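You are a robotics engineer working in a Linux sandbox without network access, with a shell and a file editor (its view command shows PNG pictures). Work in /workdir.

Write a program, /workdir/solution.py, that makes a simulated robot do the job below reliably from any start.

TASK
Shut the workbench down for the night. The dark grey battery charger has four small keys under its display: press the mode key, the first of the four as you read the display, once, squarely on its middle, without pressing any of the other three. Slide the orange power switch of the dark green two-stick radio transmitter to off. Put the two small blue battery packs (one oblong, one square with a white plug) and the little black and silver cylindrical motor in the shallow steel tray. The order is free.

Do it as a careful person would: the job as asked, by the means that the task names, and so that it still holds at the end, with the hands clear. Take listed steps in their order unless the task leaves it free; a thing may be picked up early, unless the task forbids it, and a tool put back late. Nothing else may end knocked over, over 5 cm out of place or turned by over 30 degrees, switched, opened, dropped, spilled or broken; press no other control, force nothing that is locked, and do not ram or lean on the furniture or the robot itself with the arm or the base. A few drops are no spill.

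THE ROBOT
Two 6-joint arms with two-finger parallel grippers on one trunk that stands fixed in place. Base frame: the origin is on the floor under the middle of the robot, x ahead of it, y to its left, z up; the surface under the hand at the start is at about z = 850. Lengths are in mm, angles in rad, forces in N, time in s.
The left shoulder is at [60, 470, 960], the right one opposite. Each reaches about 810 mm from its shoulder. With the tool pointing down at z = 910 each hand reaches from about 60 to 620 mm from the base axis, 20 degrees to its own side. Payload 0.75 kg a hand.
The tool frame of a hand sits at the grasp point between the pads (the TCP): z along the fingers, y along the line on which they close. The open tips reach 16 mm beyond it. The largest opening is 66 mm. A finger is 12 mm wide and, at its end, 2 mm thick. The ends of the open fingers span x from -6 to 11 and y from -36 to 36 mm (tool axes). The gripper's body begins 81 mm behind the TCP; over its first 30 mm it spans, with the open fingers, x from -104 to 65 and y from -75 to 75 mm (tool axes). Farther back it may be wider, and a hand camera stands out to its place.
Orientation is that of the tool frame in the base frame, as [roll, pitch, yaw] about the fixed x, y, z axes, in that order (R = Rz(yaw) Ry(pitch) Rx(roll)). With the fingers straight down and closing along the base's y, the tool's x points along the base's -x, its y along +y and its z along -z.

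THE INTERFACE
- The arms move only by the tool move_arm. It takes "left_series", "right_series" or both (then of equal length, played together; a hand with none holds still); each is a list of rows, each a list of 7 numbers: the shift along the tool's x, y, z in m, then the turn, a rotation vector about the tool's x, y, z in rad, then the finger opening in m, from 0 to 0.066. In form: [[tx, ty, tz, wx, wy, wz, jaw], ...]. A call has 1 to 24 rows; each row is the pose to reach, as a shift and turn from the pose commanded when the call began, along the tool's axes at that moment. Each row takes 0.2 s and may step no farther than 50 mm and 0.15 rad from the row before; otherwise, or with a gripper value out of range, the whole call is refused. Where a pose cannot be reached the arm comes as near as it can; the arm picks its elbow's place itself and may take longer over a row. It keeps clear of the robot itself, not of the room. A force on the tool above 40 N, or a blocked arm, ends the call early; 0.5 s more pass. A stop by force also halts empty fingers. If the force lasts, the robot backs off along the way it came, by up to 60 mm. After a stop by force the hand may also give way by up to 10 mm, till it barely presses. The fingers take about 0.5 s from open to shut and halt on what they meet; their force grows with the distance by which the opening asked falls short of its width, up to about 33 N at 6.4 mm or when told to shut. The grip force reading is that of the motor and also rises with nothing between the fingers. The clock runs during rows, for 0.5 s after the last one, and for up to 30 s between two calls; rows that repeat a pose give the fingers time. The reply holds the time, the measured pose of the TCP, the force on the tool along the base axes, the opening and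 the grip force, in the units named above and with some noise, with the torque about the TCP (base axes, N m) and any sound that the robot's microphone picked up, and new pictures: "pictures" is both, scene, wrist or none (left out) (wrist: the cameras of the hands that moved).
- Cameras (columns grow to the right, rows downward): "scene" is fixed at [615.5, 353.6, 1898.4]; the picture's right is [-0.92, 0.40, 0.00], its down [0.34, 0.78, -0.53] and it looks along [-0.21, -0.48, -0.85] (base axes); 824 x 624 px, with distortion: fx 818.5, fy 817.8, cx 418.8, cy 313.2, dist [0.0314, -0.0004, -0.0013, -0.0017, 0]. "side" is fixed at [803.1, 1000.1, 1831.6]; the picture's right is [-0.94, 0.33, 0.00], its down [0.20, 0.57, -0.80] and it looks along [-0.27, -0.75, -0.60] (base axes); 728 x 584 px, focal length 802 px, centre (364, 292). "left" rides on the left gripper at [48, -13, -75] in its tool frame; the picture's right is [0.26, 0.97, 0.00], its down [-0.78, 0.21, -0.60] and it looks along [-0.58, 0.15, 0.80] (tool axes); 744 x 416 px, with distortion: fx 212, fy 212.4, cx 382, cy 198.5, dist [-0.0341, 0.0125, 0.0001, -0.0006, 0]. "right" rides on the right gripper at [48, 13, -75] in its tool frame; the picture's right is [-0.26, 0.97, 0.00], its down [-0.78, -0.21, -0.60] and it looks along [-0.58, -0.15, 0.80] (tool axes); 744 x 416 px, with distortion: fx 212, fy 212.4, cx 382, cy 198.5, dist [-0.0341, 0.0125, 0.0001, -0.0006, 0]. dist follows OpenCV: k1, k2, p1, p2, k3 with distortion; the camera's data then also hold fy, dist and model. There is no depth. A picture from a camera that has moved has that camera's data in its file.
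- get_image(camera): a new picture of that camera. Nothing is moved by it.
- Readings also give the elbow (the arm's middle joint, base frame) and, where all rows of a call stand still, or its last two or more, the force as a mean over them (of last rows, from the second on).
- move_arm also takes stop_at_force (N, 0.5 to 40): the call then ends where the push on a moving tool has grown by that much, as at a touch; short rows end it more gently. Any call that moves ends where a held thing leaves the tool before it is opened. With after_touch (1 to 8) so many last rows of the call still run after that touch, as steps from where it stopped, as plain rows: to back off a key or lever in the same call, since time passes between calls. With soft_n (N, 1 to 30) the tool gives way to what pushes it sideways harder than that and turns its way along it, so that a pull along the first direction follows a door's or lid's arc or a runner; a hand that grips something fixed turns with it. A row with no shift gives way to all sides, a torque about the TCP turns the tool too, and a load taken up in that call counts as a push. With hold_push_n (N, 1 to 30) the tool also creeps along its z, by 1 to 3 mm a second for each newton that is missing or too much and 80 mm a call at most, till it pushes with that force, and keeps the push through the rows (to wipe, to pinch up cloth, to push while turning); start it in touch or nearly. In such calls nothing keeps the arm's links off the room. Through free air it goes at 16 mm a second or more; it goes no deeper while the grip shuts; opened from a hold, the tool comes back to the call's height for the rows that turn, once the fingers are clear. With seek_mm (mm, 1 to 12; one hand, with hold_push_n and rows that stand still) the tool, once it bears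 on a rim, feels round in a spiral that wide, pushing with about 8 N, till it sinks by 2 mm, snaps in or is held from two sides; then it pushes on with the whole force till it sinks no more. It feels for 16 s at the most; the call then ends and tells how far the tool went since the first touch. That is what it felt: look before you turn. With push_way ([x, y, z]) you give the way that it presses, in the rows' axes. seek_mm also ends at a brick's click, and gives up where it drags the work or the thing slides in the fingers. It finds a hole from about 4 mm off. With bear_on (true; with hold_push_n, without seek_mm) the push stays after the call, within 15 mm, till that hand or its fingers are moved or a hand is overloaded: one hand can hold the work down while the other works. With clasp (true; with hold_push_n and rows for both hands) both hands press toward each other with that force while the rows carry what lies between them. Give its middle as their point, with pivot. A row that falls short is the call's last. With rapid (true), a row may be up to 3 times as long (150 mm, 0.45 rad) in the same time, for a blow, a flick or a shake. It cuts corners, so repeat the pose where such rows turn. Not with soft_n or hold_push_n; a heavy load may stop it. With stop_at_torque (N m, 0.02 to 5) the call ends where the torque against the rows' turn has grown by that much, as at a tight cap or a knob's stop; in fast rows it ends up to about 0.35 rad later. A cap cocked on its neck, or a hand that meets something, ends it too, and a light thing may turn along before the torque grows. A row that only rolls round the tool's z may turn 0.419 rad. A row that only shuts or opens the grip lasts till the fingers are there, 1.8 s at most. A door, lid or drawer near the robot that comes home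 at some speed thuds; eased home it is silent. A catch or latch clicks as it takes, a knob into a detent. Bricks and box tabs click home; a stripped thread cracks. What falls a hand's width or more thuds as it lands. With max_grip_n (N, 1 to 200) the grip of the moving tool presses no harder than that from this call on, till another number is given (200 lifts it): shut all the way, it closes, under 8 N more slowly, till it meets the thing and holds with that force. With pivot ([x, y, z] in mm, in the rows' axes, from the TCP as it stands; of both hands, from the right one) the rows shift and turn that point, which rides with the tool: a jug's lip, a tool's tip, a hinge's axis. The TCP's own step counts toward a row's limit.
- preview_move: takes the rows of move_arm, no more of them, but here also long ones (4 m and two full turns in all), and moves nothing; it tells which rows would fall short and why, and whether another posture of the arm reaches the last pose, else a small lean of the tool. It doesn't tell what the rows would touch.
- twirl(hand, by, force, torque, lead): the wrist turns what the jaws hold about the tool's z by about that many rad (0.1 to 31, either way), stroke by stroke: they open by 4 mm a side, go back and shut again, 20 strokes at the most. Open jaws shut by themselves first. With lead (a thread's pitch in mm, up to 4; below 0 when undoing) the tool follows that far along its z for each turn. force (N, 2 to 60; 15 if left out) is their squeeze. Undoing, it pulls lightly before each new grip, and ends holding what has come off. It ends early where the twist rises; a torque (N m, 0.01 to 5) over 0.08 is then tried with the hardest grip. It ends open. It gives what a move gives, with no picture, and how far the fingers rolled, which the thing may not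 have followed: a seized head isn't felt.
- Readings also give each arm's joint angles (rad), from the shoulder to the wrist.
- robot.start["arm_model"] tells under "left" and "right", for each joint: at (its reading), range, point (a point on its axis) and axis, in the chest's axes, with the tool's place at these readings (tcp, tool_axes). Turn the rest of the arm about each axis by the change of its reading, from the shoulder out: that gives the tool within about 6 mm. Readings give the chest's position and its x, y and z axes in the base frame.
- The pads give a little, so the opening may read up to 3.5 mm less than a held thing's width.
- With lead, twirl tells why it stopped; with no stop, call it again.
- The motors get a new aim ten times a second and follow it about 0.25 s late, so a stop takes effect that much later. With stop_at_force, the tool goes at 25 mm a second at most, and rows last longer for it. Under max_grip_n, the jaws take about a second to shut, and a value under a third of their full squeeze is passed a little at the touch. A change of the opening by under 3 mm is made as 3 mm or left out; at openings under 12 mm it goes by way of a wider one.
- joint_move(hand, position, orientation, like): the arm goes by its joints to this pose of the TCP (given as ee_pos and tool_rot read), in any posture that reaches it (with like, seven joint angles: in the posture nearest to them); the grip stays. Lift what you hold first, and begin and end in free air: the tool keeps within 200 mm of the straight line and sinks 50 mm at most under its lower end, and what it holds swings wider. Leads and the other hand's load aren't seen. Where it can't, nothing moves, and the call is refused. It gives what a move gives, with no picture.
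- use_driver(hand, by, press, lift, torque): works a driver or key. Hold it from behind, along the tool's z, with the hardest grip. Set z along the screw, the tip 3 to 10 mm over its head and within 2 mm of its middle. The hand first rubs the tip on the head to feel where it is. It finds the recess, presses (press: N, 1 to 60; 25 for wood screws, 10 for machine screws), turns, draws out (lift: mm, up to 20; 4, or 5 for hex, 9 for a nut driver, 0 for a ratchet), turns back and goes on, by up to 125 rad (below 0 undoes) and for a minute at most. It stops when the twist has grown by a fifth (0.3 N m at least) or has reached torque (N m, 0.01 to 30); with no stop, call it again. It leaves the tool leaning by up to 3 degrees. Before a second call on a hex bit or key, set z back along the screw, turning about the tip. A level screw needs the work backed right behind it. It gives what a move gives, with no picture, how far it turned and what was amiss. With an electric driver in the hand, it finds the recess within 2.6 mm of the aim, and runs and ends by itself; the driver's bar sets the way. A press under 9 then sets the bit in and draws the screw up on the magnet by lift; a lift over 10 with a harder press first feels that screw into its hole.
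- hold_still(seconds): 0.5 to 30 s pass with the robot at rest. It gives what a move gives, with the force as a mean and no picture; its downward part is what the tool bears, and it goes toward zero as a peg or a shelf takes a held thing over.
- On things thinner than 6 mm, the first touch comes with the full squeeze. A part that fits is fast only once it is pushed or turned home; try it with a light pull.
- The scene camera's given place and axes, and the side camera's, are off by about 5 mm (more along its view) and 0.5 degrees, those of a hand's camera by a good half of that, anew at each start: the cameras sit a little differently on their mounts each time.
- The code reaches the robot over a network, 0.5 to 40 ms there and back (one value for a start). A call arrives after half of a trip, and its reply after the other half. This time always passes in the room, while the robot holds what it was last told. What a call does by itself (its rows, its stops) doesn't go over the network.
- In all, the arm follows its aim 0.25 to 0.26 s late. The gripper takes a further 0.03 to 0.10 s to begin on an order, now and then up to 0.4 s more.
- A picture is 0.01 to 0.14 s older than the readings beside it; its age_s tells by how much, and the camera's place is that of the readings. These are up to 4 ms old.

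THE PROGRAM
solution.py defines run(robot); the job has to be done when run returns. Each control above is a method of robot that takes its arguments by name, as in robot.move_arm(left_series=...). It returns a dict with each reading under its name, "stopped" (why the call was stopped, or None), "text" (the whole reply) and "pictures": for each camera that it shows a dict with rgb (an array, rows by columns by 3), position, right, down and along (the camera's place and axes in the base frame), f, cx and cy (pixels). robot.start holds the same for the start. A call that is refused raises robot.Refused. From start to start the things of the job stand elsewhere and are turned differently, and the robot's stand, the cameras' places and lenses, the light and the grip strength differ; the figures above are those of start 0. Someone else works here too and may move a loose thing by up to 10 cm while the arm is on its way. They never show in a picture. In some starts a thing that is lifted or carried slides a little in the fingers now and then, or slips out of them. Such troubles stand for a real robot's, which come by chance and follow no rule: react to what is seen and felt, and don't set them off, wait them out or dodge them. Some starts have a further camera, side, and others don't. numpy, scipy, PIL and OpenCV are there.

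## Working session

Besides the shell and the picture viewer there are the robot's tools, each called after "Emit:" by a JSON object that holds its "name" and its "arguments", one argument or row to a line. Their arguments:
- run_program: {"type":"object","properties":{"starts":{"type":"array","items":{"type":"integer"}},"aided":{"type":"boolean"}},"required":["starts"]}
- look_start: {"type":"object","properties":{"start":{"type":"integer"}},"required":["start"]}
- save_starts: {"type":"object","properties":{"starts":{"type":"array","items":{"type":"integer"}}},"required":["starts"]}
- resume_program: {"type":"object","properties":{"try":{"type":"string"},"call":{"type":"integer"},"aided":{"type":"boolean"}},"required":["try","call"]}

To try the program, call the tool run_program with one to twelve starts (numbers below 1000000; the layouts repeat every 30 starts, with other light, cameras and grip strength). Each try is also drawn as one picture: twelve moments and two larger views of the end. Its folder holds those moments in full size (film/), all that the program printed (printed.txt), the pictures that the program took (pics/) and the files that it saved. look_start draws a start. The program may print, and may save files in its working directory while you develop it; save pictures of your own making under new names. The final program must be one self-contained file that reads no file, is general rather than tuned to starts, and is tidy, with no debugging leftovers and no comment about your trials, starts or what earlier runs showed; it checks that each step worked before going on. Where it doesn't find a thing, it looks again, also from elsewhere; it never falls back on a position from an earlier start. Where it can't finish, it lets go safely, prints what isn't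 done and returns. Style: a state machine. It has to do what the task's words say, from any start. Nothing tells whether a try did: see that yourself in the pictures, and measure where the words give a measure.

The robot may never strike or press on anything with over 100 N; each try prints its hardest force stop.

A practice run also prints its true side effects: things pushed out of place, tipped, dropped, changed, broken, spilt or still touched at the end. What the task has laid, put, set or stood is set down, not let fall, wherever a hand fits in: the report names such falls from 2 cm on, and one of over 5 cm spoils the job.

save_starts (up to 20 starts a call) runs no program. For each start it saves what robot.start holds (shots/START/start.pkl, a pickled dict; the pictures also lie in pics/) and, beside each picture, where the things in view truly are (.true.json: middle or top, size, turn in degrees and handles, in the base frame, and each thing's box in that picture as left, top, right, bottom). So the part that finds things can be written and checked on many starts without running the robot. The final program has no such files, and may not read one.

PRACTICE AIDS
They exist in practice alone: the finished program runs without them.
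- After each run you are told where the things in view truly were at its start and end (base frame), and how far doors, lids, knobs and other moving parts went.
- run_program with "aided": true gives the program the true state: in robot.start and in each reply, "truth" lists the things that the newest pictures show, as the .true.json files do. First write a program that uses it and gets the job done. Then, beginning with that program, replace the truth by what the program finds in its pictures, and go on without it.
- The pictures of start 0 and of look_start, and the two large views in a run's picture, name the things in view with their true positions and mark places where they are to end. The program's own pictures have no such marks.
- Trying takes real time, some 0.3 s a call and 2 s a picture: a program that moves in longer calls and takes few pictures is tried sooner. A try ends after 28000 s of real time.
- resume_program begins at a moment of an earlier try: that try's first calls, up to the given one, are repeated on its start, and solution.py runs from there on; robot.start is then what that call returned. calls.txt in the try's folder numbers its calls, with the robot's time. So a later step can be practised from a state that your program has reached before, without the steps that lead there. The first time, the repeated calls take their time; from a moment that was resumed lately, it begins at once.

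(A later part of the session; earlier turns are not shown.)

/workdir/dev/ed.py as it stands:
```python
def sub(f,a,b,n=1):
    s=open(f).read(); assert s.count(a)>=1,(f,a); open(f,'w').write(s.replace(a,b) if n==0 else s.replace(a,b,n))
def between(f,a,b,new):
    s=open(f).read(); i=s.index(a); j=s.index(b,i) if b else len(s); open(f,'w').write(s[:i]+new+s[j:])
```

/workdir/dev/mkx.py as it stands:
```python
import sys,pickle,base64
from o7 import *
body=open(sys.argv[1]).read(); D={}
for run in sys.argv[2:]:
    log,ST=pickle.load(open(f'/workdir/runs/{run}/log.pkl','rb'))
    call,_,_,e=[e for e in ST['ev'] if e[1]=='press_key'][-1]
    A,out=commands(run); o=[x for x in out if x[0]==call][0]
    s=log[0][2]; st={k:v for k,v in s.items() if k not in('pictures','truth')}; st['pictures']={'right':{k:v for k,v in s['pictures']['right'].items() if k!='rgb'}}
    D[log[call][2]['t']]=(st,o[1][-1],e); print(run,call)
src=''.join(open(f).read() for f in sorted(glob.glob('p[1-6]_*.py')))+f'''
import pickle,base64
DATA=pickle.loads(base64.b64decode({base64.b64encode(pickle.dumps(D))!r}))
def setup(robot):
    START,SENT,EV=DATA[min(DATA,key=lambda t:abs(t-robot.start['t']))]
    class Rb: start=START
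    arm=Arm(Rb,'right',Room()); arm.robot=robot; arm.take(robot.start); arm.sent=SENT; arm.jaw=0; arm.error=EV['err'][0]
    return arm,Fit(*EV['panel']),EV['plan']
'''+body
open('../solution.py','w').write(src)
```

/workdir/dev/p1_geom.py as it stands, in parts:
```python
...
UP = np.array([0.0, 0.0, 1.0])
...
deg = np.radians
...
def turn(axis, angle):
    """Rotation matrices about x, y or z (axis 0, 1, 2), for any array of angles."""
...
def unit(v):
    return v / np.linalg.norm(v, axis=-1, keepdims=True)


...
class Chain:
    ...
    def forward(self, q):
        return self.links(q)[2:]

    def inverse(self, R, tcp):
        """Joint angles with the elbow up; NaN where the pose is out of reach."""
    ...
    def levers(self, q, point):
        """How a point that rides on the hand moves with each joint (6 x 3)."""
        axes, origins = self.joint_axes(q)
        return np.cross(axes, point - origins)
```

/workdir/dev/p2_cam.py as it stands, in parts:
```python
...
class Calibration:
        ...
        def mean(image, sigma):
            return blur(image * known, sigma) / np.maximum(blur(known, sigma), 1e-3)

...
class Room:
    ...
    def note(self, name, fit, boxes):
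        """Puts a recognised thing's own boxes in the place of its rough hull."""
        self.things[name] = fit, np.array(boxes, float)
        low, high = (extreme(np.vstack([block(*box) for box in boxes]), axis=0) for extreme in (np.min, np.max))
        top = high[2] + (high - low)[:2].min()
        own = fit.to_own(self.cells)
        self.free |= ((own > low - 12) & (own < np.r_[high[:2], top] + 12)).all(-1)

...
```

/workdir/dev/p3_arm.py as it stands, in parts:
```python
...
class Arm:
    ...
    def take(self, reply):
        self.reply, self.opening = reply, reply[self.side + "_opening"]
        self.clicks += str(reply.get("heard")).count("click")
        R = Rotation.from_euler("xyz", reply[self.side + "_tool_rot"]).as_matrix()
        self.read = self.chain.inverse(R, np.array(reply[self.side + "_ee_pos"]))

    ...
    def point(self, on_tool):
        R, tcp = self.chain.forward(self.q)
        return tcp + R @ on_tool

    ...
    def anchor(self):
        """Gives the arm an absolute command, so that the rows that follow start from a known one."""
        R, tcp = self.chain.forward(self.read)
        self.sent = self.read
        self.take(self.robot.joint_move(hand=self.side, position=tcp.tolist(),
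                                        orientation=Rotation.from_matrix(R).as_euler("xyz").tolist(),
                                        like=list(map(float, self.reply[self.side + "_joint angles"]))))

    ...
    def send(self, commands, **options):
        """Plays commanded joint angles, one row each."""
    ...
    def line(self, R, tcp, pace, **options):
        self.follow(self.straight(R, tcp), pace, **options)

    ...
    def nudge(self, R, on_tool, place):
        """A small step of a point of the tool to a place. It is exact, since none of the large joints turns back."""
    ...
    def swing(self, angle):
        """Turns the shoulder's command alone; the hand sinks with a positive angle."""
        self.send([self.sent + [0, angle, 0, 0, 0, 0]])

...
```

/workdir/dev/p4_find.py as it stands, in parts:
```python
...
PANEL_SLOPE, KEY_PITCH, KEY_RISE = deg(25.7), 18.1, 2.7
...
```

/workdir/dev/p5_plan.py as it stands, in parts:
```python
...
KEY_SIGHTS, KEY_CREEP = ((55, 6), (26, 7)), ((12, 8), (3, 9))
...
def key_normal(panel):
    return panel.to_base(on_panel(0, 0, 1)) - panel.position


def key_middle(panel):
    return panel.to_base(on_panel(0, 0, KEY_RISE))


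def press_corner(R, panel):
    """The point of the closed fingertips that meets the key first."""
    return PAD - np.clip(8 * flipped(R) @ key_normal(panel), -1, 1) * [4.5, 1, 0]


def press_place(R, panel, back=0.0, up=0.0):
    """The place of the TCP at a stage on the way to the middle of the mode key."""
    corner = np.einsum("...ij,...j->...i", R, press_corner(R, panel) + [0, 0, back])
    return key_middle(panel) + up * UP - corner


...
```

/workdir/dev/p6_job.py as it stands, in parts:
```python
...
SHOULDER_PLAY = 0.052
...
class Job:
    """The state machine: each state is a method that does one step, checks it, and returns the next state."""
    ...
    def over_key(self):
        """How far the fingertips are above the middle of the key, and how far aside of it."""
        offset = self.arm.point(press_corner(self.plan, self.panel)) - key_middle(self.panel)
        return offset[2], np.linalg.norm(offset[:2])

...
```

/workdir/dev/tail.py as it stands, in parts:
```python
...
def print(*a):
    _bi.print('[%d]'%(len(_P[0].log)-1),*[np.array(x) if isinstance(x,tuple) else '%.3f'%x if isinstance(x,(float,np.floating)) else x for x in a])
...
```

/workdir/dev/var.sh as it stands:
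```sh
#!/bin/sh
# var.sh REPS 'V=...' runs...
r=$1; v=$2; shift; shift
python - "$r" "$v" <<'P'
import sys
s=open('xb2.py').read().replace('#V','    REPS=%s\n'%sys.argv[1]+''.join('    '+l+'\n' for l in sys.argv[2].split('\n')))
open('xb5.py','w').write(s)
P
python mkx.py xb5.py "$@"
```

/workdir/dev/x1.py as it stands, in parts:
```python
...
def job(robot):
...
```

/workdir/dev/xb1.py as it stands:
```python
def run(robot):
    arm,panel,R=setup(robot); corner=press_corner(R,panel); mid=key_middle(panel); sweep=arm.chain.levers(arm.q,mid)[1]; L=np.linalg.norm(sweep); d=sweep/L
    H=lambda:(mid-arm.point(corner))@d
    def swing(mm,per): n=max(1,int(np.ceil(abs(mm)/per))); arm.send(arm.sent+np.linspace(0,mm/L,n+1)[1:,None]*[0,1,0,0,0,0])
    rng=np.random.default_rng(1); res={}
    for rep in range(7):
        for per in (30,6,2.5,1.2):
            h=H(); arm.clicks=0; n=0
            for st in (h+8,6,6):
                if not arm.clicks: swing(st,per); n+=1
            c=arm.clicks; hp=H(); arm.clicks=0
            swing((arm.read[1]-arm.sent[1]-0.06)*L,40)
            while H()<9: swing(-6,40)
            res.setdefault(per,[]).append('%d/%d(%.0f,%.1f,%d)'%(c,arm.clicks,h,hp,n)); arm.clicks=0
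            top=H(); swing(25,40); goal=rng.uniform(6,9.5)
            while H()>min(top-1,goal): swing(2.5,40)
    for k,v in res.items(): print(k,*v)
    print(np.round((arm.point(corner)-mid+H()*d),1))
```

Emit:
{"name": "run_program", "arguments": {
  "starts": [24,27,17],
  "aided": true
}}

```text
start 24: the program ran to its end; ended at 150 s after 38 calls; force stops 0; side effects: none; picture: runs/041_start24/film.png
truly, at the start (base frame, mm): charger mode key middle [759.0, -262.0, 883.0], slid to -0.0 (shut 0.0, open 1.0); radio power switch middle [406.0, 118.0, 892.0], slid to 10.0 (shut 0.0, open 10.0); flat battery pack middle [330.0, -182.0, 856.0], turned -130.0 degrees; steel parts tray top [420.0, -112.0, 852.0], turned -90.0 degrees; small battery pack middle [332.0, -31.0, 855.0], turned 18.0 degrees; brushless motor middle [453.0, -248.0, 858.0], turned -65.0 degrees; charger minus key middle [761.0, -280.0, 883.0], slid to -0.0 (shut 0.0, open 1.0); charger plus key middle [764.0, -298.0, 883.0], slid to -0.0 (shut 0.0, open 1.0); charger start key middle [766.0, -315.0, 883.0], slid to -0.0 (shut 0.0, open 1.0); steering stick middle [434.0, 72.0, 913.0], turned to 0.0 degrees (shut 0.0, open 25.0); throttle stick middle [434.0, 164.0, 913.0], turned to -0.0 degrees (shut 0.0, open 25.0); radio transmitter middle [434.0, 118.0, 869.0], turned -90.0 degrees; steel parts tray middle [420.0, -112.0, 860.0], turned -90.0 degrees; front right wheel middle [581.0, -330.0, 966.0], turned to -0.0 degrees (shut 0.0, open 360.0); right steering knuckle middle [581.0, -340.0, 963.0], turned to 0.0 degrees (shut 0.0, open 28.0); steering tie rod middle [566.0, -382.0, 957.0], turned to -0.0 degrees (shut 0.0, open 30.0)
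truly, at the end (base frame, mm): charger mode key middle [759.0, -262.0, 883.0], slid to -0.0 (shut 0.0, open 1.0); radio power switch middle [406.0, 118.0, 892.0], slid to 10.0 (shut 0.0, open 10.0); flat battery pack middle [330.0, -182.0, 856.0], turned -130.0 degrees; steel parts tray top [420.0, -112.0, 852.0], turned -90.0 degrees; small battery pack middle [332.0, -31.0, 855.0], turned 18.0 degrees; brushless motor middle [453.0, -248.0, 858.0], turned -65.0 degrees; charger minus key middle [761.0, -280.0, 883.0], slid to -0.0 (shut 0.0, open 1.0); charger plus key middle [764.0, -298.0, 883.0], slid to -0.0 (shut 0.0, open 1.0); charger start key middle [766.0, -315.0, 883.0], slid to -0.0 (shut 0.0, open 1.0); front left wheel middle [581.0, -432.0, 938.0], turned to -0.0 degrees (shut 0.0, open 360.0); left steering knuckle middle [581.0, -422.0, 941.0], turned to 0.0 degrees (shut 0.0, open 28.0); steering tie rod middle [566.0, -382.0, 957.0], turned to -0.0 degrees (shut 0.0, open 30.0); charge lead socket middle [594.0, -534.0, 857.0], turned 49.0 degrees
truly, parts that move: charger mode key slides from 0 (shut) to 1 (open) mm: -0 at the start, -0 to 1.2 on the way, -0 at the end; radio power switch slides from 0 (shut) to 10 (open) mm: 10 at the start, 10 to 10 on the way, 10 at the end; charger minus key slides from 0 (shut) to 1 (open) mm: -0 at the start, -0 to -0 on the way, -0 at the end; charger plus key slides from 0 (shut) to 1 (open) mm: -0 at the start, -0 to -0 on the way, -0 at the end; charger start key slides from 0 (shut) to 1 (open) mm: -0 at the start, -0 to -0 on the way, -0 at the end; steering stick turns from 0 (shut) to 25 (open) degrees: 0 at the start, 0 to 0 on the way, 0 at the end; throttle stick turns from 0 (shut) to 25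 (open) degrees: -0 at the start, -0 to -0 on the way, -0 at the end; front right wheel turns from 0 (shut) to 360 (open) degrees: -0 at the start, -0 to -0 on the way, -0 at the end
[21] panel 0.29 [ 762.  -254.2  882.5] 10 0.09
[23] panel [ 763.3 -255.6  881.9] 9 0.25 164
[24] panel [ 764.1 -255.8  881.9] 8 0.31 141
[29] aim [9.1 0.4]
[30] heard: click
[30] press 1 [ 1.3 -1.5 -0.2]
[38] The workbench is shut down.
[38] cpu 63

start 27: the program ran to its end; ended at 152 s after 40 calls; force stops 0; side effects: none; picture: runs/041_start27/film.png
truly, at the start (base frame, mm): charger mode key middle [759.0, -312.0, 883.0], slid to -0.0 (shut 0.0, open 1.0); radio power switch middle [406.0, 182.0, 892.0], slid to 10.0 (shut 0.0, open 10.0); flat battery pack middle [290.0, -219.0, 856.0], turned -25.0 degrees; steel parts tray top [420.0, -48.0, 852.0], turned -90.0 degrees; small battery pack middle [280.0, 6.0, 855.0], turned 165.0 degrees; brushless motor middle [348.0, -117.0, 858.0], turned -148.0 degrees; charger minus key middle [761.0, -330.0, 883.0], slid to -0.0 (shut 0.0, open 1.0); charger plus key middle [764.0, -348.0, 883.0], slid to -0.0 (shut 0.0, open 1.0); charger start key middle [766.0, -365.0, 883.0], slid to -0.0 (shut 0.0, open 1.0); steering stick middle [434.0, 136.0, 913.0], turned to 0.0 degrees (shut 0.0, open 25.0); throttle stick middle [434.0, 228.0, 913.0], turned to -0.0 degrees (shut 0.0, open 25.0); radio transmitter middle [434.0, 182.0, 869.0], turned -90.0 degrees; steel parts tray middle [420.0, -48.0, 860.0], turned -90.0 degrees; front left wheel middle [581.0, -482.0, 938.0], turned to -0.0 degrees (shut 0.0, open 360.0); cleaning brush middle [580.0, 252.0, 867.0], turned -10.0 degrees; steering tie rod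 middle [566.0, -432.0, 957.0], turned to -0.0 degrees (shut 0.0, open 30.0)
truly, at the end (base frame, mm): charger mode key middle [759.0, -312.0, 883.0], slid to -0.0 (shut 0.0, open 1.0); radio power switch middle [406.0, 182.0, 892.0], slid to 10.0 (shut 0.0, open 10.0); flat battery pack middle [290.0, -219.0, 856.0], turned -25.0 degrees; steel parts tray top [420.0, -48.0, 852.0], turned -90.0 degrees; small battery pack middle [280.0, 6.0, 855.0], turned 165.0 degrees; brushless motor middle [348.0, -117.0, 858.0], turned -148.0 degrees; charger minus key middle [761.0, -330.0, 883.0], slid to -0.0 (shut 0.0, open 1.0); charger plus key middle [764.0, -348.0, 883.0], slid to -0.0 (shut 0.0, open 1.0); charger start key middle [766.0, -365.0, 883.0], slid to -0.0 (shut 0.0, open 1.0); steering tie rod middle [566.0, -432.0, 957.0], turned to -0.0 degrees (shut 0.0, open 30.0); front left wheel middle [581.0, -482.0, 938.0], turned to -0.0 degrees (shut 0.0, open 360.0); right steering knuckle middle [581.0, -390.0, 963.0], turned to 0.0 degrees (shut 0.0, open 28.0); front right wheel middle [581.0, -380.0, 966.0], turned to -0.0 degrees (shut 0.0, open 360.0); charge lead socket middle [594.0, -584.0, 857.0], turned 49.0 degrees; motor lead middle [593.0, -537.0, 856.0], turned -90.0 degrees
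truly, parts that move: charger mode key slides from 0 (shut) to 1 (open) mm: -0 at the start, -0 to 1.2 on the way, -0 at the end; radio power switch slides from 0 (shut) to 10 (open) mm: 10 at the start, 10 to 10 on the way, 10 at the end; charger minus key slides from 0 (shut) to 1 (open) mm: -0 at the start, -0 to -0 on the way, -0 at the end; charger plus key slides from 0 (shut) to 1 (open) mm: -0 at the start, -0 to -0 on the way, -0 at the end; charger start key slides from 0 (shut) to 1 (open) mm: -0 at the start, -0 to -0 on the way, -0 at the end; steering stick turns from 0 (shut) to 25 (open) degrees: 0 at the start, 0 to 0 on the way, 0 at the end; throttle stick turns from 0 (shut) to 25 (open) degrees: -0 at the start, -0 to -0 on the way, -0 at the end; front left wheel turns from 0 (shut) to 360 (open) degrees: -0 at the start, -0 to -0 on the way, -0 at the end
[21] panel 0.25 [ 759.2 -313.   882.5] 9 0.19
[23] panel [ 761.2 -313.6  881.2] 8 0.27 158
[24] panel [ 761.  -313.6  881.2] 8 0.28 132
[31] aim [7.3 0.1]
[32] heard: click
[32] press 1 [ 2.8 -0.  -0.8]
[40] The workbench is shut down.
[40] cpu 64

start 17: the program ran to its end; ended at 154 s after 42 calls; force stops 0; side effects: none; picture: runs/041_start17/film.png
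truly, at the start (base frame, mm): charger mode key middle [759.0, -262.0, 883.0], slid to -0.0 (shut 0.0, open 1.0); radio power switch middle [452.0, 180.0, 892.0], slid to 10.0 (shut 0.0, open 10.0); flat battery pack middle [370.0, -147.0, 856.0], turned 7.0 degrees; steel parts tray top [466.0, -50.0, 852.0], turned -90.0 degrees; small battery pack middle [330.0, 60.0, 855.0], turned 156.0 degrees; brushless motor middle [413.0, -220.0, 858.0], turned 92.0 degrees; charger minus key middle [761.0, -280.0, 883.0], slid to -0.0 (shut 0.0, open 1.0); charger plus key middle [764.0, -298.0, 883.0], slid to -0.0 (shut 0.0, open 1.0); charger start key middle [766.0, -315.0, 883.0], slid to -0.0 (shut 0.0, open 1.0); steering stick middle [480.0, 134.0, 913.0], turned to 0.0 degrees (shut 0.0, open 25.0); throttle stick middle [480.0, 226.0, 913.0], turned to -0.0 degrees (shut 0.0, open 25.0); radio transmitter middle [480.0, 180.0, 869.0], turned -90.0 degrees; steel parts tray middle [466.0, -50.0, 860.0], turned -90.0 degrees; front left wheel middle [581.0, -432.0, 938.0], turned to -0.0 degrees (shut 0.0, open 360.0)
truly, at the end (base frame, mm): charger mode key middle [759.0, -262.0, 883.0], slid to -0.0 (shut 0.0, open 1.0); radio power switch middle [452.0, 180.0, 892.0], slid to 10.0 (shut 0.0, open 10.0); flat battery pack middle [370.0, -147.0, 856.0], turned 7.0 degrees; steel parts tray top [466.0, -50.0, 852.0], turned -90.0 degrees; small battery pack middle [330.0, 60.0, 855.0], turned 156.0 degrees; brushless motor middle [413.0, -220.0, 858.0], turned 92.0 degrees; charger minus key middle [761.0, -280.0, 883.0], slid to -0.0 (shut 0.0, open 1.0); charger plus key middle [764.0, -298.0, 883.0], slid to -0.0 (shut 0.0, open 1.0); charger start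 key middle [766.0, -315.0, 883.0], slid to -0.0 (shut 0.0, open 1.0); front left wheel middle [581.0, -432.0, 938.0], turned to -0.0 degrees (shut 0.0, open 360.0); steering tie rod middle [566.0, -382.0, 957.0], turned to -0.0 degrees (shut 0.0, open 30.0); charge lead socket middle [594.0, -534.0, 857.0], turned 49.0 degrees; right steering knuckle middle [581.0, -340.0, 963.0], turned to 0.0 degrees (shut 0.0, open 28.0); motor lead middle [593.0, -487.0, 856.0], turned -90.0 degrees; front right wheel middle [581.0, -330.0, 966.0], turned to -0.0 degrees (shut 0.0, open 360.0); spacer ring middle [614.0, -545.0, 854.0], turned -90.0 degrees
truly, parts that move: charger mode key slides from 0 (shut) to 1 (open) mm: -0 at the start, -0 to 1.2 on the way, -0 at the end; radio power switch slides from 0 (shut) to 10 (open) mm: 10 at the start, 10 to 10 on the way, 10 at the end; charger minus key slides from 0 (shut) to 1 (open) mm: -0 at the start, -0 to -0 on the way, -0 at the end; charger plus key slides from 0 (shut) to 1 (open) mm: -0 at the start, -0 to -0 on the way, -0 at the end; charger start key slides from 0 (shut) to 1 (open) mm: -0 at the start, -0 to -0 on the way, -0 at the end; steering stick turns from 0 (shut) to 25 (open) degrees: 0 at the start, 0 to 0 on the way, 0 at the end; throttle stick turns from 0 (shut) to 25 (open) degrees: -0 at the start, -0 to -0 on the way, -0 at the end; front left wheel turns from 0 (shut) to 360 (open) degrees: -0 at the start, -0 to -0 on the way, -0 at the end
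[21] panel 0.31 [ 757.5 -265.5  882.5] 11 0.11
[23] panel [ 758.  -265.7  884.2] 8 0.28 164
[24] panel [ 758.3 -266.   883.6] 9 0.33 135
[33] aim [5.9 0.1]
[34] heard: click
[34] press 1 [ 1.7  0.2 -0.7]
[42] The workbench is shut down.
[42] cpu 63
```

```bash
cd /workdir/dev; cat > xb2.py <<'E'
def run(robot):
    arm,panel,R=setup(robot); job=Job.__new__(Job); job.arm,job.plan,job.panel=arm,R,panel
    corner=press_corner(R,panel); rng=np.random.default_rng(1); res={}; off={}
    np.set_printoptions(precision=2,suppress=True); print(arm.q,key_normal(panel)@R)
    S,E=np.eye(6)[1],np.eye(6)[2]
    def key(): return max(t['now'] for t in arm.reply['truth'] if 'mode key' in t['name'])
    def keys(): return np.mean([t['centre'] for t in arm.reply['truth'] if t['name'].endswith(' key')],axis=0)
    k0,p0=keys(),panel.position.copy()
    def way(ang):
        r=unit((key_middle(panel)-arm.chain.shoulder)*[1,1,0]); return -UP*np.cos(deg(ang))+r*np.sin(deg(ang))
    def tr(mm,per,ang=0):
        R0,tcp=arm.chain.forward(arm.sent); n=max(1,round(abs(mm)/per))
        arm.send(arm.chain.inverse(R0,tcp+np.linspace(0,mm,n+1)[1:,None]*way(ang)))
    def push(h,per,over,ang=0):
        tr(h+over,per,ang); n=1
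        for st in (8,8,8):
            if not arm.clicks: tr(st,per,ang); n+=1
        return n
    def hold(N,rows,ang=0):
        R0,tcp=arm.chain.forward(arm.sent); n=0
        while not arm.clicks and n<3:
            arm.send(np.tile(arm.sent,(rows,1)),hold_push_n=N,push_way=(way(ang)@R0).tolist()); n+=1
        ANCH[0]=1; return n
    ANCH=[0]
#V
    def raw():
        if ANCH[0]:
            arm.swing(-0.08); arm.anchor(); ANCH[0]=0
        else: arm.swing(min(0,arm.read[1]-arm.sent[1]-SHOULDER_PLAY))
        for _ in range(6):
            if job.over_key()[0]>8: break
            arm.swing(-0.01)
        arm.friction.note(arm.q,np.array([0,-1,0,0,0,0]),arm.read-arm.sent)
        arm.line(R,press_place(R,panel,40,8),12); arm.line(R,press_place(R,panel,26,7),8)
    def leave():
        for _ in range(3):
            try: return raw()
            except Stopped: res.setdefault('leave stops',[]).append(name)
    def aim():
        for stage in KEY_CREEP: arm.nudge(R,corner,press_place(R,panel,*stage)+R@corner)
        for _ in range(7):
            height,miss=job.over_key()
            if arm.clicks or height<4 or miss<0.6: break
            arm.nudge(R,corner,key_middle(panel)+max(height-1,6)*UP)
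    first=True
    for rep in range(REPS):
        if np.abs(keys()-k0)[0]>16: break
        for name,f in V.items():
            panel.position=p0+(keys()-k0)*[1,1,0]
            if not first:
                try: aim()
                except Stopped: pass
            first=False
            h,miss=job.over_key(); kk=keys()
            if miss<1.5 and not arm.clicks:
                try: n=f(h+rng.uniform(-2,2)*(rep>0))
                except Stopped: n=-1
                off.setdefault(name,[]).append((arm.point(corner)-key_middle(panel))@turn(2,panel.yaw)@turn(1,-PANEL_SLOPE))
                c=arm.clicks; arm.clicks=0; leave()
                off[name][-1][1]=(keys()-kk)[0]
                res.setdefault(name,[]).append('%d%s%s'%(c,'/' if arm.clicks else '','' if n==1 else '(%d)'%n))
            else:
                c=arm.clicks; leave(); res.setdefault(name,[]).append('x%d'%c)
            arm.clicks=0
    from collections import Counter
    for k,v in res.items(): print(k,dict(Counter(v)),*([np.round(f(off[k],axis=0),1) for f in (np.mean,np.std)] if k in off else []))
E
./var.sh 25 "V={'p5.5':lambda h:push(h,5.5,14),'p3':lambda h:push(h,3,14),'h3':lambda h:hold(3,6)}" 041_start24 041_start27 041_start17
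```

```text
041_start24 29
041_start27 31
041_start17 33
```

Emit:
{"name": "resume_program", "arguments": {
  "try": "041_start27",
  "call": 31,
  "aided": true
}}

```text
start 27: the program ran to its end; ended at 1113 s after 817 calls; force stops 0; side effects: none; picture: runs/042_start27/film.png
truly, at the start (base frame, mm): charger mode key middle [759.0, -312.0, 883.0], slid to -0.0 (shut 0.0, open 1.0); radio power switch middle [406.0, 182.0, 892.0], slid to 10.0 (shut 0.0, open 10.0); flat battery pack middle [290.0, -219.0, 856.0], turned -25.0 degrees; steel parts tray top [420.0, -48.0, 852.0], turned -90.0 degrees; small battery pack middle [280.0, 6.0, 855.0], turned 165.0 degrees; brushless motor middle [348.0, -117.0, 858.0], turned -148.0 degrees; charger minus key middle [761.0, -330.0, 883.0], slid to -0.0 (shut 0.0, open 1.0); charger plus key middle [764.0, -348.0, 883.0], slid to -0.0 (shut 0.0, open 1.0); charger start key middle [766.0, -365.0, 883.0], slid to -0.0 (shut 0.0, open 1.0); steering stick middle [434.0, 136.0, 913.0], turned to 0.0 degrees (shut 0.0, open 25.0); throttle stick middle [434.0, 228.0, 913.0], turned to -0.0 degrees (shut 0.0, open 25.0); radio transmitter middle [434.0, 182.0, 869.0], turned -90.0 degrees; steel parts tray middle [420.0, -48.0, 860.0], turned -90.0 degrees; front left wheel middle [581.0, -482.0, 938.0], turned to -0.0 degrees (shut 0.0, open 360.0); cleaning brush middle [580.0, 252.0, 867.0], turned -10.0 degrees; steering tie rod middle [566.0, -432.0, 957.0], turned to -0.0 degrees (shut 0.0, open 30.0)
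truly, at the end (base frame, mm): charger mode key middle [759.0, -312.0, 883.0], slid to -0.0 (shut 0.0, open 1.0); radio power switch middle [406.0, 182.0, 892.0], slid to 10.0 (shut 0.0, open 10.0); flat battery pack middle [290.0, -219.0, 856.0], turned -25.0 degrees; steel parts tray top [420.0, -48.0, 852.0], turned -90.0 degrees; small battery pack middle [280.0, 6.0, 855.0], turned 165.0 degrees; brushless motor middle [348.0, -117.0, 858.0], turned -148.0 degrees; charger minus key middle [762.0, -330.0, 883.0], slid to -0.0 (shut 0.0, open 1.0); charger plus key middle [764.0, -347.0, 883.0], slid to -0.0 (shut 0.0, open 1.0); charger start key middle [767.0, -365.0, 883.0], slid to -0.0 (shut 0.0, open 1.0); rear right wheel middle [736.0, -380.0, 966.0], turned to -0.0 degrees (shut 0.0, open 360.0); battery charger middle [807.0, -332.0, 881.0], turned 153.0 degrees; cream pack plug middle [690.0, -358.0, 1009.0], turned 96.0 degrees; controller lead middle [680.0, -398.0, 971.0]; battery strap middle [675.0, -368.0, 1003.0], turned to 180.0 degrees (shut 0.0, open 180.0); cream pack balance plug middle [656.0, -376.0, 988.0], turned -35.0 degrees; pack wire middle [689.0, -385.0, 1003.0]
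truly, parts that move: charger mode key slides from 0 (shut) to 1 (open) mm: -0 at the start, -0 to 1.2 on the way, -0 at the end; radio power switch slides from 0 (shut) to 10 (open) mm: 10 at the start, 10 to 10 on the way, 10 at the end; charger minus key slides from 0 (shut) to 1 (open) mm: -0 at the start, -0 to -0 on the way, -0 at the end; charger plus key slides from 0 (shut) to 1 (open) mm: -0 at the start, -0 to -0 on the way, -0 at the end; charger start key slides from 0 (shut) to 1 (open) mm: -0 at the start, -0 to -0 on the way, -0 at the end; steering stick turns from 0 (shut) to 25 (open) degrees: 0 at the start, 0 to 0 on the way, 0 at the end; throttle stick turns from 0 (shut) to 25 (open) degrees: -0 at the start, -0 to -0 on the way, -0 at the end; front left wheel turns from 0 (shut) to 360 (open) degrees: -0 at the start, -0 to -0 on the way, -0 at the end
[ 0.37 -0.46  0.78 -1.1   0.61 -1.07] [ 0.55 -0.24 -0.8 ]
p5.5 {'1': 21, '1/': 3, '2': 1} [ 2.5  0.  -0.8] [0.6 0.  0.2]
p3 {'1': 21, '1/': 2, '2': 2} [ 2.5  0.  -0.8] [0.8 0.1 0.2]
h3 {'1': 17, '2': 3, 'x0': 4, '1/': 1} [ 2.1  0.  -0.5] [0.6 0.  0.3]
```

```bash
cd /workdir/dev; python - <<'E'
from ed import *
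between('xb2.py','    def raw():','    def leave():','''    def up(play=SHOULDER_PLAY,w=0,**o):
        d=min(0,arm.read[1]-arm.sent[1]-play)
        J=arm.chain.levers(arm.q,arm.point(corner))[3:5]; W=np.zeros(6); W[3:5]=np.linalg.lstsq(J.T,key_normal(panel),rcond=None)[0]; W*=w/np.linalg.norm(W[3:5]@J)
        if o: 
            (R0,t0),(R1,t1)=arm.chain.forward(arm.sent),arm.chain.forward(arm.sent+S*d+W)
            row=np.r_[(t1-t0)@R0/1000,Rotation.from_matrix(R0.T@R1).as_rotvec(),0].tolist()
            arm.take(robot.move_arm(right_series=[row,row],rapid=True,pictures='none')); arm.sent=arm.sent+S*d+W
        else: arm.send([arm.sent+S*d/2+W,arm.sent+S*d+W] if w else [arm.sent+S*d])
    def raw():
        k,h0=key(),job.over_key()[0]; lv=LEAVES[rng.integers(len(LEAVES))]
        LV[lv]()
        tr_=[(arm.clicks,round(job.over_key()[0],1))]
        for _ in range(6):
            if job.over_key()[0]>8: break
            arm.swing(-0.01); tr_.append((arm.clicks,round(job.over_key()[0],1)))
        arm.friction.note(arm.q,np.array([0,-1,0,0,0,0]),arm.read-arm.sent)
        arm.line(R,press_place(R,panel,40,8),12); tr_.append(arm.clicks); arm.line(R,press_place(R,panel,26,7),8)
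        res.setdefault('L '+lv,[]).append(arm.clicks); off.setdefault('L '+lv,[]).append([k,h0,tr_[0][1]])
        if arm.clicks: print(name,lv,'key %.2f h %.1f'%(k,h0),*[str(x).replace('np.float64','') for x in tr_])
''')
E
./var.sh 30 "V={'p5.5':lambda h:push(h,5.5,14),'p5.5o22':lambda h:push(h,5.5,22),'p4o18':lambda h:push(h,4,18)}
LV={'sw':lambda:up(),'rap':lambda:up(r=1),'w15':lambda:up(w=15)}; LEAVES=list(LV)" 041_start24 041_start27 041_start17
```

```text
041_start24 29
041_start27 31
041_start17 33
```

Emit:
{"name": "resume_program", "arguments": {
  "try": "041_start27",
  "call": 31,
  "aided": true
}}

```text
start 27: the program ran to its end; ended at 1302 s after 972 calls; force stops 2, the hardest at 40 N; side effects: none; picture: runs/043_start27/film.png
truly, at the start (base frame, mm): charger mode key middle [759.0, -312.0, 883.0], slid to -0.0 (shut 0.0, open 1.0); radio power switch middle [406.0, 182.0, 892.0], slid to 10.0 (shut 0.0, open 10.0); flat battery pack middle [290.0, -219.0, 856.0], turned -25.0 degrees; steel parts tray top [420.0, -48.0, 852.0], turned -90.0 degrees; small battery pack middle [280.0, 6.0, 855.0], turned 165.0 degrees; brushless motor middle [348.0, -117.0, 858.0], turned -148.0 degrees; charger minus key middle [761.0, -330.0, 883.0], slid to -0.0 (shut 0.0, open 1.0); charger plus key middle [764.0, -348.0, 883.0], slid to -0.0 (shut 0.0, open 1.0); charger start key middle [766.0, -365.0, 883.0], slid to -0.0 (shut 0.0, open 1.0); steering stick middle [434.0, 136.0, 913.0], turned to 0.0 degrees (shut 0.0, open 25.0); throttle stick middle [434.0, 228.0, 913.0], turned to -0.0 degrees (shut 0.0, open 25.0); radio transmitter middle [434.0, 182.0, 869.0], turned -90.0 degrees; steel parts tray middle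 [420.0, -48.0, 860.0], turned -90.0 degrees; front left wheel middle [581.0, -482.0, 938.0], turned to -0.0 degrees (shut 0.0, open 360.0); cleaning brush middle [580.0, 252.0, 867.0], turned -10.0 degrees; steering tie rod middle [566.0, -432.0, 957.0], turned to -0.0 degrees (shut 0.0, open 30.0)
truly, at the end (base frame, mm): charger mode key middle [774.0, -311.0, 883.0], slid to -0.0 (shut 0.0, open 1.0); radio power switch middle [406.0, 182.0, 892.0], slid to 10.0 (shut 0.0, open 10.0); flat battery pack middle [290.0, -219.0, 856.0], turned -25.0 degrees; steel parts tray top [420.0, -48.0, 852.0], turned -90.0 degrees; small battery pack middle [280.0, 6.0, 855.0], turned 165.0 degrees; brushless motor middle [348.0, -117.0, 858.0], turned -148.0 degrees; charger minus key middle [776.0, -329.0, 883.0], slid to -0.0 (shut 0.0, open 1.0); charger plus key middle [779.0, -347.0, 883.0], slid to -0.0 (shut 0.0, open 1.0); charger start key middle [781.0, -365.0, 883.0], slid to -0.0 (shut 0.0, open 1.0); rear right wheel middle [736.0, -380.0, 966.0], turned to -0.0 degrees (shut 0.0, open 360.0); battery charger middle [821.0, -333.0, 881.0], turned 14.0 degrees; pack wire middle [829.0, -231.0, 884.0]; cream pack plug middle [690.0, -358.0, 1009.0], turned 96.0 degrees; pack wire middle [834.0, -229.0, 880.0]; battery strap middle [675.0, -368.0, 1003.0], turned to 180.0 degrees (shut 0.0, open 180.0); rear axle middle [736.0, -428.0, 944.0], turned to 9.0 degrees (shut 0.0, open 11.0)
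truly, parts that move: charger mode key slides from 0 (shut) to 1 (open) mm: -0 at the start, -0 to 1.2 on the way, -0 at the end; radio power switch slides from 0 (shut) to 10 (open) mm: 10 at the start, 10 to 10 on the way, 10 at the end; charger minus key slides from 0 (shut) to 1 (open) mm: -0 at the start, -0 to -0 on the way, -0 at the end; charger plus key slides from 0 (shut) to 1 (open) mm: -0 at the start, -0 to -0 on the way, -0 at the end; charger start key slides from 0 (shut) to 1 (open) mm: -0 at the start, -0 to -0 on the way, -0 at the end; steering stick turns from 0 (shut) to 25 (open) degrees: 0 at the start, 0 to 0 on the way, 0 at the end; throttle stick turns from 0 (shut) to 25 (open) degrees: -0 at the start, -0 to -0 on the way, -0 at the end; front left wheel turns from 0 (shut) to 360 (open) degrees: -0 at the start, -0 to -0 on the way, -0 at the end
[ 0.37 -0.46  0.78 -1.1   0.61 -1.07] [ 0.55 -0.24 -0.8 ]
p5.5 w15 key 1.20 h 0.6 (1, (11.7)) 1
p5.5 w15 key 1.20 h 0.3 (1, (11.9)) 1
p5.5o22 w15 key 1.20 h 0.2 (1, (8.9)) 1
p5.5o22 w15 key 1.20 h 0.2 (1, (8.0)) 1
p5.5o22 w15 key 1.20 h -0.4 (1, (10.7)) 1
p4o18 w15 key 1.20 h 0.0 (1, (11.3)) 1
p5.5o22 w15 key 1.20 h -0.3 (1, (6.4)) (1, (13.3)) 1
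p5.5o22 w15 key 1.20 h -0.1 (1, (10.0)) 1
p4o18 w15 key 1.20 h -0.4 (1, (10.0)) 1
p5.5o22 w15 key 1.20 h -0.3 (1, (9.3)) 1
p4o18 w15 key 1.20 h -0.3 (1, (8.8)) 1
p5.5o22 w15 key 1.20 h -0.3 (1, (11.5)) 1
p4o18 w15 key 1.20 h 0.0 (1, (8.1)) 1
L w15 {1: 13, 0: 18} [ 1.1  0.2 10.7] [0.3 0.7 2.1]
p5.5 {'1/': 2, '1': 25, '2': 2, 'x0': 1} [ 2.3  0.  -0.9] [0.8 0.1 0.2]
leave stops {'p5.5o22': 1, 'p4o18': 1}
p5.5o22 {'1': 21, '2': 1, '1/': 7, 'x0': 1} [ 2.9  0.4 -1.4] [0.7 0.5 0.3]
p4o18 {'1': 23, 'x0': 3, '1/': 4} [ 2.7  0.1 -1.1] [0.8 0.5 0.3]
L rap {0: 28} [1.1 0.7 1.6] [0.3 1.9 2.2]
L sw {0: 31} [1.1 0.6 1.3] [0.4 1.8 1.8]
```

```bash
cd /workdir/dev; cat xb3.py xb4.py | cut -c1-220; grep -n WIGGLE xb1.py | cut -c1-200; for r in 021 022 023 024 025 026 027 028 029 030 031 032 033 034 035 036; do echo "== $r"; head -c 330 /workdir/runs/${r}_start*/printed.txt; echo; done
```

```text
def run(robot):
    arm,panel,R=setup(robot); job=Job.__new__(Job); job.arm,job.plan,job.panel=arm,R,panel
    corner=press_corner(R,panel); rng=np.random.default_rng(1); res={}
    def sw(mm,per):
        L=np.linalg.norm(job.over_key()[2]); arm.swing(mm/L,max(1,round(abs(mm)/per)))
    def cur(h,per=2.6,over=9):
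        n=0
        for st in (h+over,6,6,6):
            if not arm.clicks: sw(st,per); n+=1
        return n
    def steps(h,st):
        n=0
        while not arm.clicks and n<25: sw(st,st); n+=1
        return n
    def two(h):
        sw(h+2,1.3); n=1
        for st in (10,6,6):
            if not arm.clicks: sw(st,20); n+=1
        return n
    def leave():
        arm.swing(arm.read[1]-arm.sent[1]-SHOULDER_PLAY)
        for _ in range(6):
            if job.over_key()[0]>8: break
            arm.swing(-0.01)
        arm.friction.note(arm.q,np.array([0,-1,0,0,0,0]),arm.read-arm.sent)
        arm.line(R,press_place(R,panel,26,10),8); arm.line(R,press_place(R,panel,55,6),10); arm.line(R,press_place(R,panel,26,7),8)
    def aim():
        for stage in KEY_CREEP: arm.nudge(R,corner,press_place(R,panel,*stage)+R@corner)
        for _ in range(7):
            height,miss,sweep=job.over_key()
            if arm.clicks or height<4 or miss<0.6: break
            arm.nudge(R,corner,key_middle(panel)-max(height-1,6)*unit(sweep))
    def key(): return [t['now'] for t in arm.reply['truth'] if 'mode key' in t['name']]
    for rep,st in enumerate((1.2,1.2,2,2,3,3)):
        if rep: aim()
        q0=arm.read.copy(); line=[]; after=0
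        for n in range(30):
            c=arm.clicks; sw(st,st); h=job.over_key()[0]
            if h<3: line.append('%.1f:%s%s'%(h,''.join('%.1f'%abs(k) for k in key()),'C'*(arm.clicks-c)))
            after+=arm.clicks>0
            if after*st>7: break
        print(st,*line,np.round((arm.read-q0)*1000)); line=[]
        for n in range(30):
            c=arm.clicks; sw(-3,3); h=job.over_key()[0]
            line.append('%.1f:%s%s'%(h,''.join('%.1f'%abs(k) for k in key()),'C'*(arm.clicks-c)))
            if h>3: break
        print('  up',*line)
        leave(); arm.clicks=0
def run(robot):
    arm,panel,R=setup(robot); job=Job.__new__(Job); job.arm,job.plan,job.panel=arm,R,panel
    corner=press_corner(R,panel); rng=np.random.default_rng(1); res={}
    def sw(mm,per):
        L=np.linalg.norm(job.over_key()[2]); arm.swing(mm/L,max(1,round(abs(mm)/per)))
    def cur(h,per=2.6,over=9):
        n=0
        for st in (h+over,6,6,6):
            if not arm.clicks: sw(st,per); n+=1
        return n
    def steps(h,st):
        n=0
        while not arm.clicks and n<25: sw(st,st); n+=1
        return n
    def two(h):
        sw(h+2,1.3); n=1
        for st in (10,6,6):
            if not arm.clicks: sw(st,20); n+=1
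        return n
    def leave():
        arm.swing(arm.read[1]-arm.sent[1]-SHOULDER_PLAY)
        for _ in range(6):
            if job.over_key()[0]>8: break
            arm.swing(-0.01)
        arm.friction.note(arm.q,np.array([0,-1,0,0,0,0]),arm.read-arm.sent)
        arm.line(R,press_place(R,panel,26,10),8); arm.line(R,press_place(R,panel,55,6),10); arm.line(R,press_place(R,panel,26,7),8)
    def aim():
        for stage in KEY_CREEP: arm.nudge(R,corner,press_place(R,panel,*stage)+R@corner)
        for _ in range(7):
            height,miss,sweep=job.over_key()
            if arm.clicks or height<4 or miss<0.6: break
            arm.nudge(R,corner,key_middle(panel)-max(height-1,6)*unit(sweep))
    def row(): return '%.1f %s'%(job.over_key()[0],' '.join('%d'%x for x in np.round((np.array(arm.reply['right_joint angles'])-q0)[[1,3,4,5,6]]*1000)))
    def jm(mm):
        arm.sent=arm.sent+[0,mm/700,0,0,0,0]; R,tcp=arm.chain.forward(arm.sent); t=arm.reply['t']
        arm.take(robot.joint_move(hand='right',position=tcp.tolist(),orientation=Rotation.from_matrix(R).as_euler('xyz').tolist(),like=list(map(float,arm.reply['right_joint angles']))))
        return arm.reply['t']-t
    sw(-110,20); sw(45,10); q0=np.array(arm.reply['right_joint angles']); out=[]
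    for n in range(10): arm.send([arm.sent+WIGGLE,arm.sent-WIGGLE,arm.sent]); out.append(row())
    print('wiggle',' | '.join(out)); out=[]
    for n in range(5): dt=jm(0); out.append(row())
    print('jm0',dt,' | '.join(out)); out=[]
    for n in range(12): dt=jm(2); out.append(row())
    print('jm',dt,' | '.join(out)); out=[]
    print(jm(-70),jm(45),row(),arm.reply['text'][-200:])
    for n in range(5): sw(5,5); out.append(row())
    print('5',' | '.join(out)); out=[]
== 021
Traceback (most recent call last):
  File "solution.py", line 1592, in run
    n=f(h+rng.uniform(-2,2)*(rep>0)); 
== 022
cur 2/0(8,-1.0,1) 2/0(6,-1.7,1) 2/0(3,-1.2,1) 1/0(6,-1.8,1) 1/0(7,-1.3,1) 2/0(7,-1.6,1) 1/0(8,-0.5,1) 2/0(8,-1.6,1)
slow 1/0(5,0.3,1) 2/0(10,-1.5,1) 2/0(4,-1.4,1) 1/0(5,-1.4,1) 2/0(7,-1.3,1) 2/0(5,-1.2,1) 1/0(10,-0.4,1) 1/0(8,-0.4,1)
step2 2/0(9,-0.5,6) 1/0(6,-1.0,8) 1/0(8,-0.4,7) 1/0(6,-0.8,8) 1/0(9,-0.5,9) 1/0(9,-0.4,6) 1/0(9,
== 023
1.2 1.1:0.0 1.1:0.0 0.9:0.1 0.9:0.2 0.2:0.9C 0.1:1.0 0.0:1.0 -0.0:1.1 -0.3:1.2 -0.4:1.2 [ -0.  21. -15.   1.   3.  -3.]
  up -0.4:1.2 -0.5:1.2 -0.4:1.2 -0.4:1.2 -0.7:1.2 -0.6:1.2 -0.5:1.2 1.9:0.0 3.0:0.0
1.2 2.7:0.0 2.6:0.0 2.6:0.0 2.1:0.0 2.3:0.0 1.9:0.0 0.5:0.0 0.3:0.0 -0.1:0.4 -0.2:0.5 -0.3:0.6 -1.0:1.2C -1.0:1.2 -1.2:1.2 -1.
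== 024
8.8 0.0 0 -2 -3 0 7 | 7.7 0.0 1 -2 -3 0 9 | 4.7 0.0 6 -2 -2 0 7 | 4.7 0.0 6 -2 -2 0 7 | 1.9 0.0 10 -3 2 0 5 | 0.9 0.0 12 -5 2 0 3 | 0.8 0.0 13 -5 2 0 7 | 0.5 0.5 13 -3 -3 -3 14
still 0.1 0.7 13 -3 -5 -3 14 | -0.2 0.9C 13 -3 -5 -3 14 | -0.4 1.1C 15 -2 -5 -3 14 | -0.2 1.2C 15 -2 -7 -3 14 | -0.3 1.2C 15 -2 -7 -3 14 | -0.3 1.2C 15 -
== 025
wiggle 68.3 7 0 0 -5 -5 | 71.1 7 -9 6 0 -12 | 71.6 9 -11 7 0 -18 | 71.6 9 -11 4 0 -9 | 71.1 9 -9 2 2 -9 | 71.5 9 -13 4 6 -18 | 71.0 9 -14 9 6 -19 | 69.2 9 -6 2 0 -7 | 68.8 9 -7 4 0 -11 | 68.5 9 -6 2 0 -11
jm0 0.6999999999999886 68.5 11 -6 2 0 -11 | 68.5 11 -6 2 0 -11 | 68.5 11 -6 2 0 -11 | 68.5 11 -6 2 0 -11 | 68.5 11 -6 2 0 -11
== 026
5,24 1 1 1 1 1 2 1 1 1 2 1 2 1 1 1 1
8,18 1 2 1 1 1 1 1 1 1 1 2 1 1 1 1 2
8,28 1 1 1/1 1 1 1 1 1 1 1 1 1 1 2 2 1
12,20 1 1 1 1 1 2(-1) 1 1 1 2(-1) 2 2 1 1 1 1
12,30 1 5(-1) 2 1 1 2 1 1 1 1 2 1 1 2 1 1

== 027
cur 2 1 1 1 2 1 1 1 1 1(2) 1 1(2) 2 1 [-0.5 -0.6 -1.7] [0.8 0.7 0.6]
sf 1 2 2 2 2 1 1 1 1 2 2 1 2 1 [-0.6 -0.3 -2. ] [0.7 0.4 0.6]
pre 1 1 1(0) 2/1 1(0) 1(0) 1 3(-1) 1 1 2 1(0) 2/1 1 [-0.3 -0.9 -2. ] [0.8 0.6 0.9]
e20 2 1 1 1/1 2/1 2 1 1 2 2 2 1/1 1/1 2 [-2.7 -0.8 -2.3] [1.  0.5 0.9]
e40 2 2/2 2 2 2/1 1/1 1 2 1 1/1 0(4) 1 0(4) 0
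== 028
cur 1 1 2(2) 1(2) 2 1 1(2) 1 1 1 2(2) 2(2) 1 2 [-1.3 -0.  -2.9] [0.8 0.5 0.8]
sf 1 1 1 1 1 1 1 1 2 1 2 2 1 2 [-1.1  0.1 -3.2] [0.8 0.5 0.8]
pre 1 1 1 1 2 2 1 1 1(0) 1(0) 1/1(0) 2 1 2 [-1.1 -0.5 -3.2] [0.7 0.4 0.7]
e20 1 1 1 2 2 2 2 1 2 0(4) 0(4) 1(4) 2 0(4) [-3.1 -0.5 -3.8] [0.8 0.4 1.1]
e40 2 1 1/1 3 0(4) 0(4) 0(4) 0(4) 0(4) 0(
== 029
s1.3 1 1 1 1 1 1 1 1 2 2 1 1 1 1 1 1 1 1 [-0.1 -1.2 -0.7] [0.7 0.5 0.3]
s1.3L 1 1 2 2 1 1 1 1 1 2 1 1 2 1 2 1 1 1 [ 0.3 -0.3 -0.6] [0.5 0.6 0.2]
s1.8L 1 1 1/1 2 1 1 1 1 1 2 1 1 1 1 1 1 2 1 [-0.2 -0.7 -0.7] [0.8 0.5 0.3]
cur 1 2(2) 1(2) 1 1 1 2 1 1 1(2) 2 1 1 1(2) 1 1 1 2 [ 0.1 -0.3 -1. ] [0.5 0.5 0.3]

== 030
0.4 (-0.86, 0.9, -1.95) [0.4 3.4 5.9 5.2 4.  6.7] torque x100 [235.1 231.1 376.3  31.  340.6   8.4]
0.5 (-0.86, 0.9, -1.95) [0.3 1.7 7.  4.  4.  6.7] torque x100 [255.8 250.2 431.6  44.4 355.9   7.9]
0.7 (-0.86, 0.9, -1.95) [0.4 1.2 2.  4.3 2.4 6.1] torque x100 [151.3 154.7 292.8  34.1 206.4   8.5]
0.9 (-0.86, 0.9, -1.95) [0.6 1
== 031
off [  -0.1 1373.9  197.4   -2.2   -0.6    0.8]
0.4 [0.4 3.3 5.4 2.5 2.7 4.7] 11.600000000000001
off [   1.  1374.8  195.6   -2.     0.7    2. ]
0.5 [0.4 1.5 3.6 4.2 2.4 4.9] 11.599999999999998
[[  0   0   0   0   0   0   0   0   0   0   0   0  -1   0  -1   0]
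 [  0  -1  -1  -2  -1  -1   0  -2  -1  -2  -1  -1  -2   3   2   4]
 [
== 032
[[  0   9   9  18  17  19  25  30  36  37  35  41  49  49  51  51  57  59  67  71]
 [  0  -4  -1  -9  -9  -8 -10 -16 -21 -21 -17 -17 -20 -20 -17 -13 -21 -16 -20 -22]
 [  0  -1  -1  -3  -3  -7  -7  -7  -6  -9 -10 -12 -12 -14 -16 -18 -19 -23 -23 -21]
 [  0   2  -2  -4  -5  -6  -6 -10  -8  -8 -12 -11 -12 -14 -17 -22 -17 -24 -24 -26
== 033
2.6 9 z 1 1 1 2 1 1 1 1 1 1(2) 1 1 1 1 1(2) 1(2) 1 1 [ 1.5 -0.7 -1.2] [0.8 0.5 0.4]
1.3 9 z 2 1 1 1 1 1 1 1(2) 1 1 1 1 1(2) 2 1 1(2) 1 1(2) [ 1.3 -0.6 -1.4] [0.9 0.4 0.5]
6 14 z 1 1 1 1 1 1 1 1 1 1 1 2 1 1 1 1 1 1 [ 1.7 -0.4 -1.6] [0.6 0.6 0.3]
2.6 9 w 2 1 1 1 1 1 1 1 1 1 1 2 1 1 1(2) x1 1 1 [ 2.6 -0.4 -1.4] [1.  0.5 0.3]
6 14 w
== 034
y+- [ -1  -4  -1   9  -3  -9  -2  -2   2  11   6 -19] elbow [ 0  9 10  4  8  8 10  8  4  9  9  9] roll [ 0  4  4  2  2  3  0 -1 -1  1  2  2]
y [-18 -20  -1 -18  -8  -8 -26 -17 -12   0 -18 -25] elbow [  0  -2  -4  -2  -3   0 -10  -9 -14 -18 -14 -11] roll [ 0  1  5  6  7 12 13 13 13 17 19 20]
y1.3 [-23 -19  -5  10  -5  10  -8  12 
== 035
numpy/linalg/_linalg.py:2431: RuntimeWarning: invalid value encountered in det
  r = _umath_linalg.det(a, signature=signature)
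Traceback (most recent call last):
== 036
6 14 0 {'1/3': 8, '1/2': 8, '1/5': 1, '1/1': 3, '1/4': 1, 'x0': 1, '1': 4, '2': 1, '2/2': 1} [ 1.3  0.  -1.5] [0.8 0.  0.3]
6 14 -15 {'2/3': 2, '1/3': 8, '1/2': 12, '1/1': 5, 'x1': 1} [-1.9  0.1 -1.4] [0.7 0.1 0.1]
10 16 -8 {'1/3': 11, '1/4': 3, '1/2': 9, '1/1': 2, 'x1': 1, 'x2': 1, '2/2': 1} [-0.7  0.1 -1.8] [0.6 0.2 0.2]
16 16
```

```bash
cd /workdir/dev; cat > xb7.py <<'E'
def run(robot):
    arm,panel,R=setup(robot); job=Job.__new__(Job); job.arm,job.plan,job.panel=arm,R,panel
    corner=press_corner(R,panel); rng=np.random.default_rng(1); res={}; off={}; n_=key_normal(panel)
    np.set_printoptions(precision=2,suppress=True); print(arm.q,n_@R)
    S=np.eye(6)[1]; s=-np.sign(n_@R[:,1]); GAP=12
    def key(): return max(t['now'] for t in arm.reply['truth'] if 'mode key' in t['name'])
    def keys(): return np.mean([t['centre'] for t in arm.reply['truth'] if t['name'].endswith(' key')],axis=0)
    k0,p0=keys(),panel.position.copy()
    def d(): return s*arm.chain.forward(arm.q)[0][:,1]
    def line():
        to=key_middle(panel)-arm.point(corner); return to@d(),np.linalg.norm(np.cross(to,d()))
    def jaws(to,per,wait=2):
        o=np.linspace(arm.jaw,to,max(1,round(abs(to-arm.jaw)/per))+1)[1:]; o=np.r_[o,[to]*wait]; arm.jaw=to
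        arm.take(robot.move_arm(right_series=[[0,0,0,0,0,0,x/1000] for x in o],pictures='none'))
    def tip(): return arm.point(corner+[0,s*arm.opening/2,0])
    def fing(t,over,per,pre=0):
        if pre: jaws(2*(t-pre),99)
        jaws(2*(t+over),per); n=1
        for _ in range(3):
            if not arm.clicks: jaws(arm.jaw+6,per); n+=1
        return n
#V
    def raw():
        arm.swing(min(0,arm.read[1]-arm.sent[1]-0.07))
        arm.friction.note(arm.q,np.array([0,-1,0,0,0,0]),arm.read-arm.sent)
        arm.line(R,press_place(R,panel,40,8)-GAP*s*R[:,1],12); arm.line(R,press_place(R,panel,22,6)-GAP*s*R[:,1],8)
    def leave():
        for _ in range(3):
            try: return raw()
            except Stopped: res.setdefault('leave stops',[]).append(name)
    def aim():
        for stage in ((10,4),(3,2)): arm.nudge(R,corner,press_place(R,panel,*stage)+R@corner-GAP*s*R[:,1])
        for _ in range(7):
            t,miss=line()
            if arm.clicks or miss<0.6: break
            arm.nudge(R,corner,key_middle(panel)-np.clip(t-1,9,14)*d())
    name=''; leave()
    for rep in range(REPS):
        if np.abs(keys()-k0)[0]>16: break
        for name,f in V.items():
            panel.position=p0+(keys()-k0)*[1,1,0]
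            try: aim()
            except Stopped: pass
            t,miss=line(); kk=keys()
            if miss<1.5 and not arm.clicks:
                n=f(t+rng.uniform(-1,1))
                o=(tip()-key_middle(panel))@turn(2,panel.yaw)@turn(1,-PANEL_SLOPE); k=key()
                c=arm.clicks; arm.clicks=0; jaws(0,REL); c2=arm.clicks; arm.clicks=0; leave()
                off.setdefault(name,[]).append([*o,k,t,(keys()-kk)[0]])
                res.setdefault(name,[]).append('%d%s%s%s'%(c,'r'*c2,'/' if arm.clicks else '','' if n==1 else '(%d)'%n))
            else:
                c=arm.clicks; leave(); res.setdefault(name,[]).append('x%d'%c)
            arm.clicks=0
    from collections import Counter
    for k,v in res.items(): print(k,dict(Counter(v)),*([np.round(f(off[k],axis=0),1) for f in (np.mean,np.std)] if k in off else []))
E
sed -i "s/open('xb2.py')/open(__import__('os').environ.get('B','xb2.py'))/" var.sh
B=xb7.py ./var.sh 20 "V={'fast':lambda t:fing(t,6,99),'6':lambda t:fing(t,6,6,4),'3':lambda t:fing(t,6,3.1,4)}; REL=99" 040_start22 040_start26 040_start23
```

```text
040_start22 84
040_start26 80
040_start23 123
```

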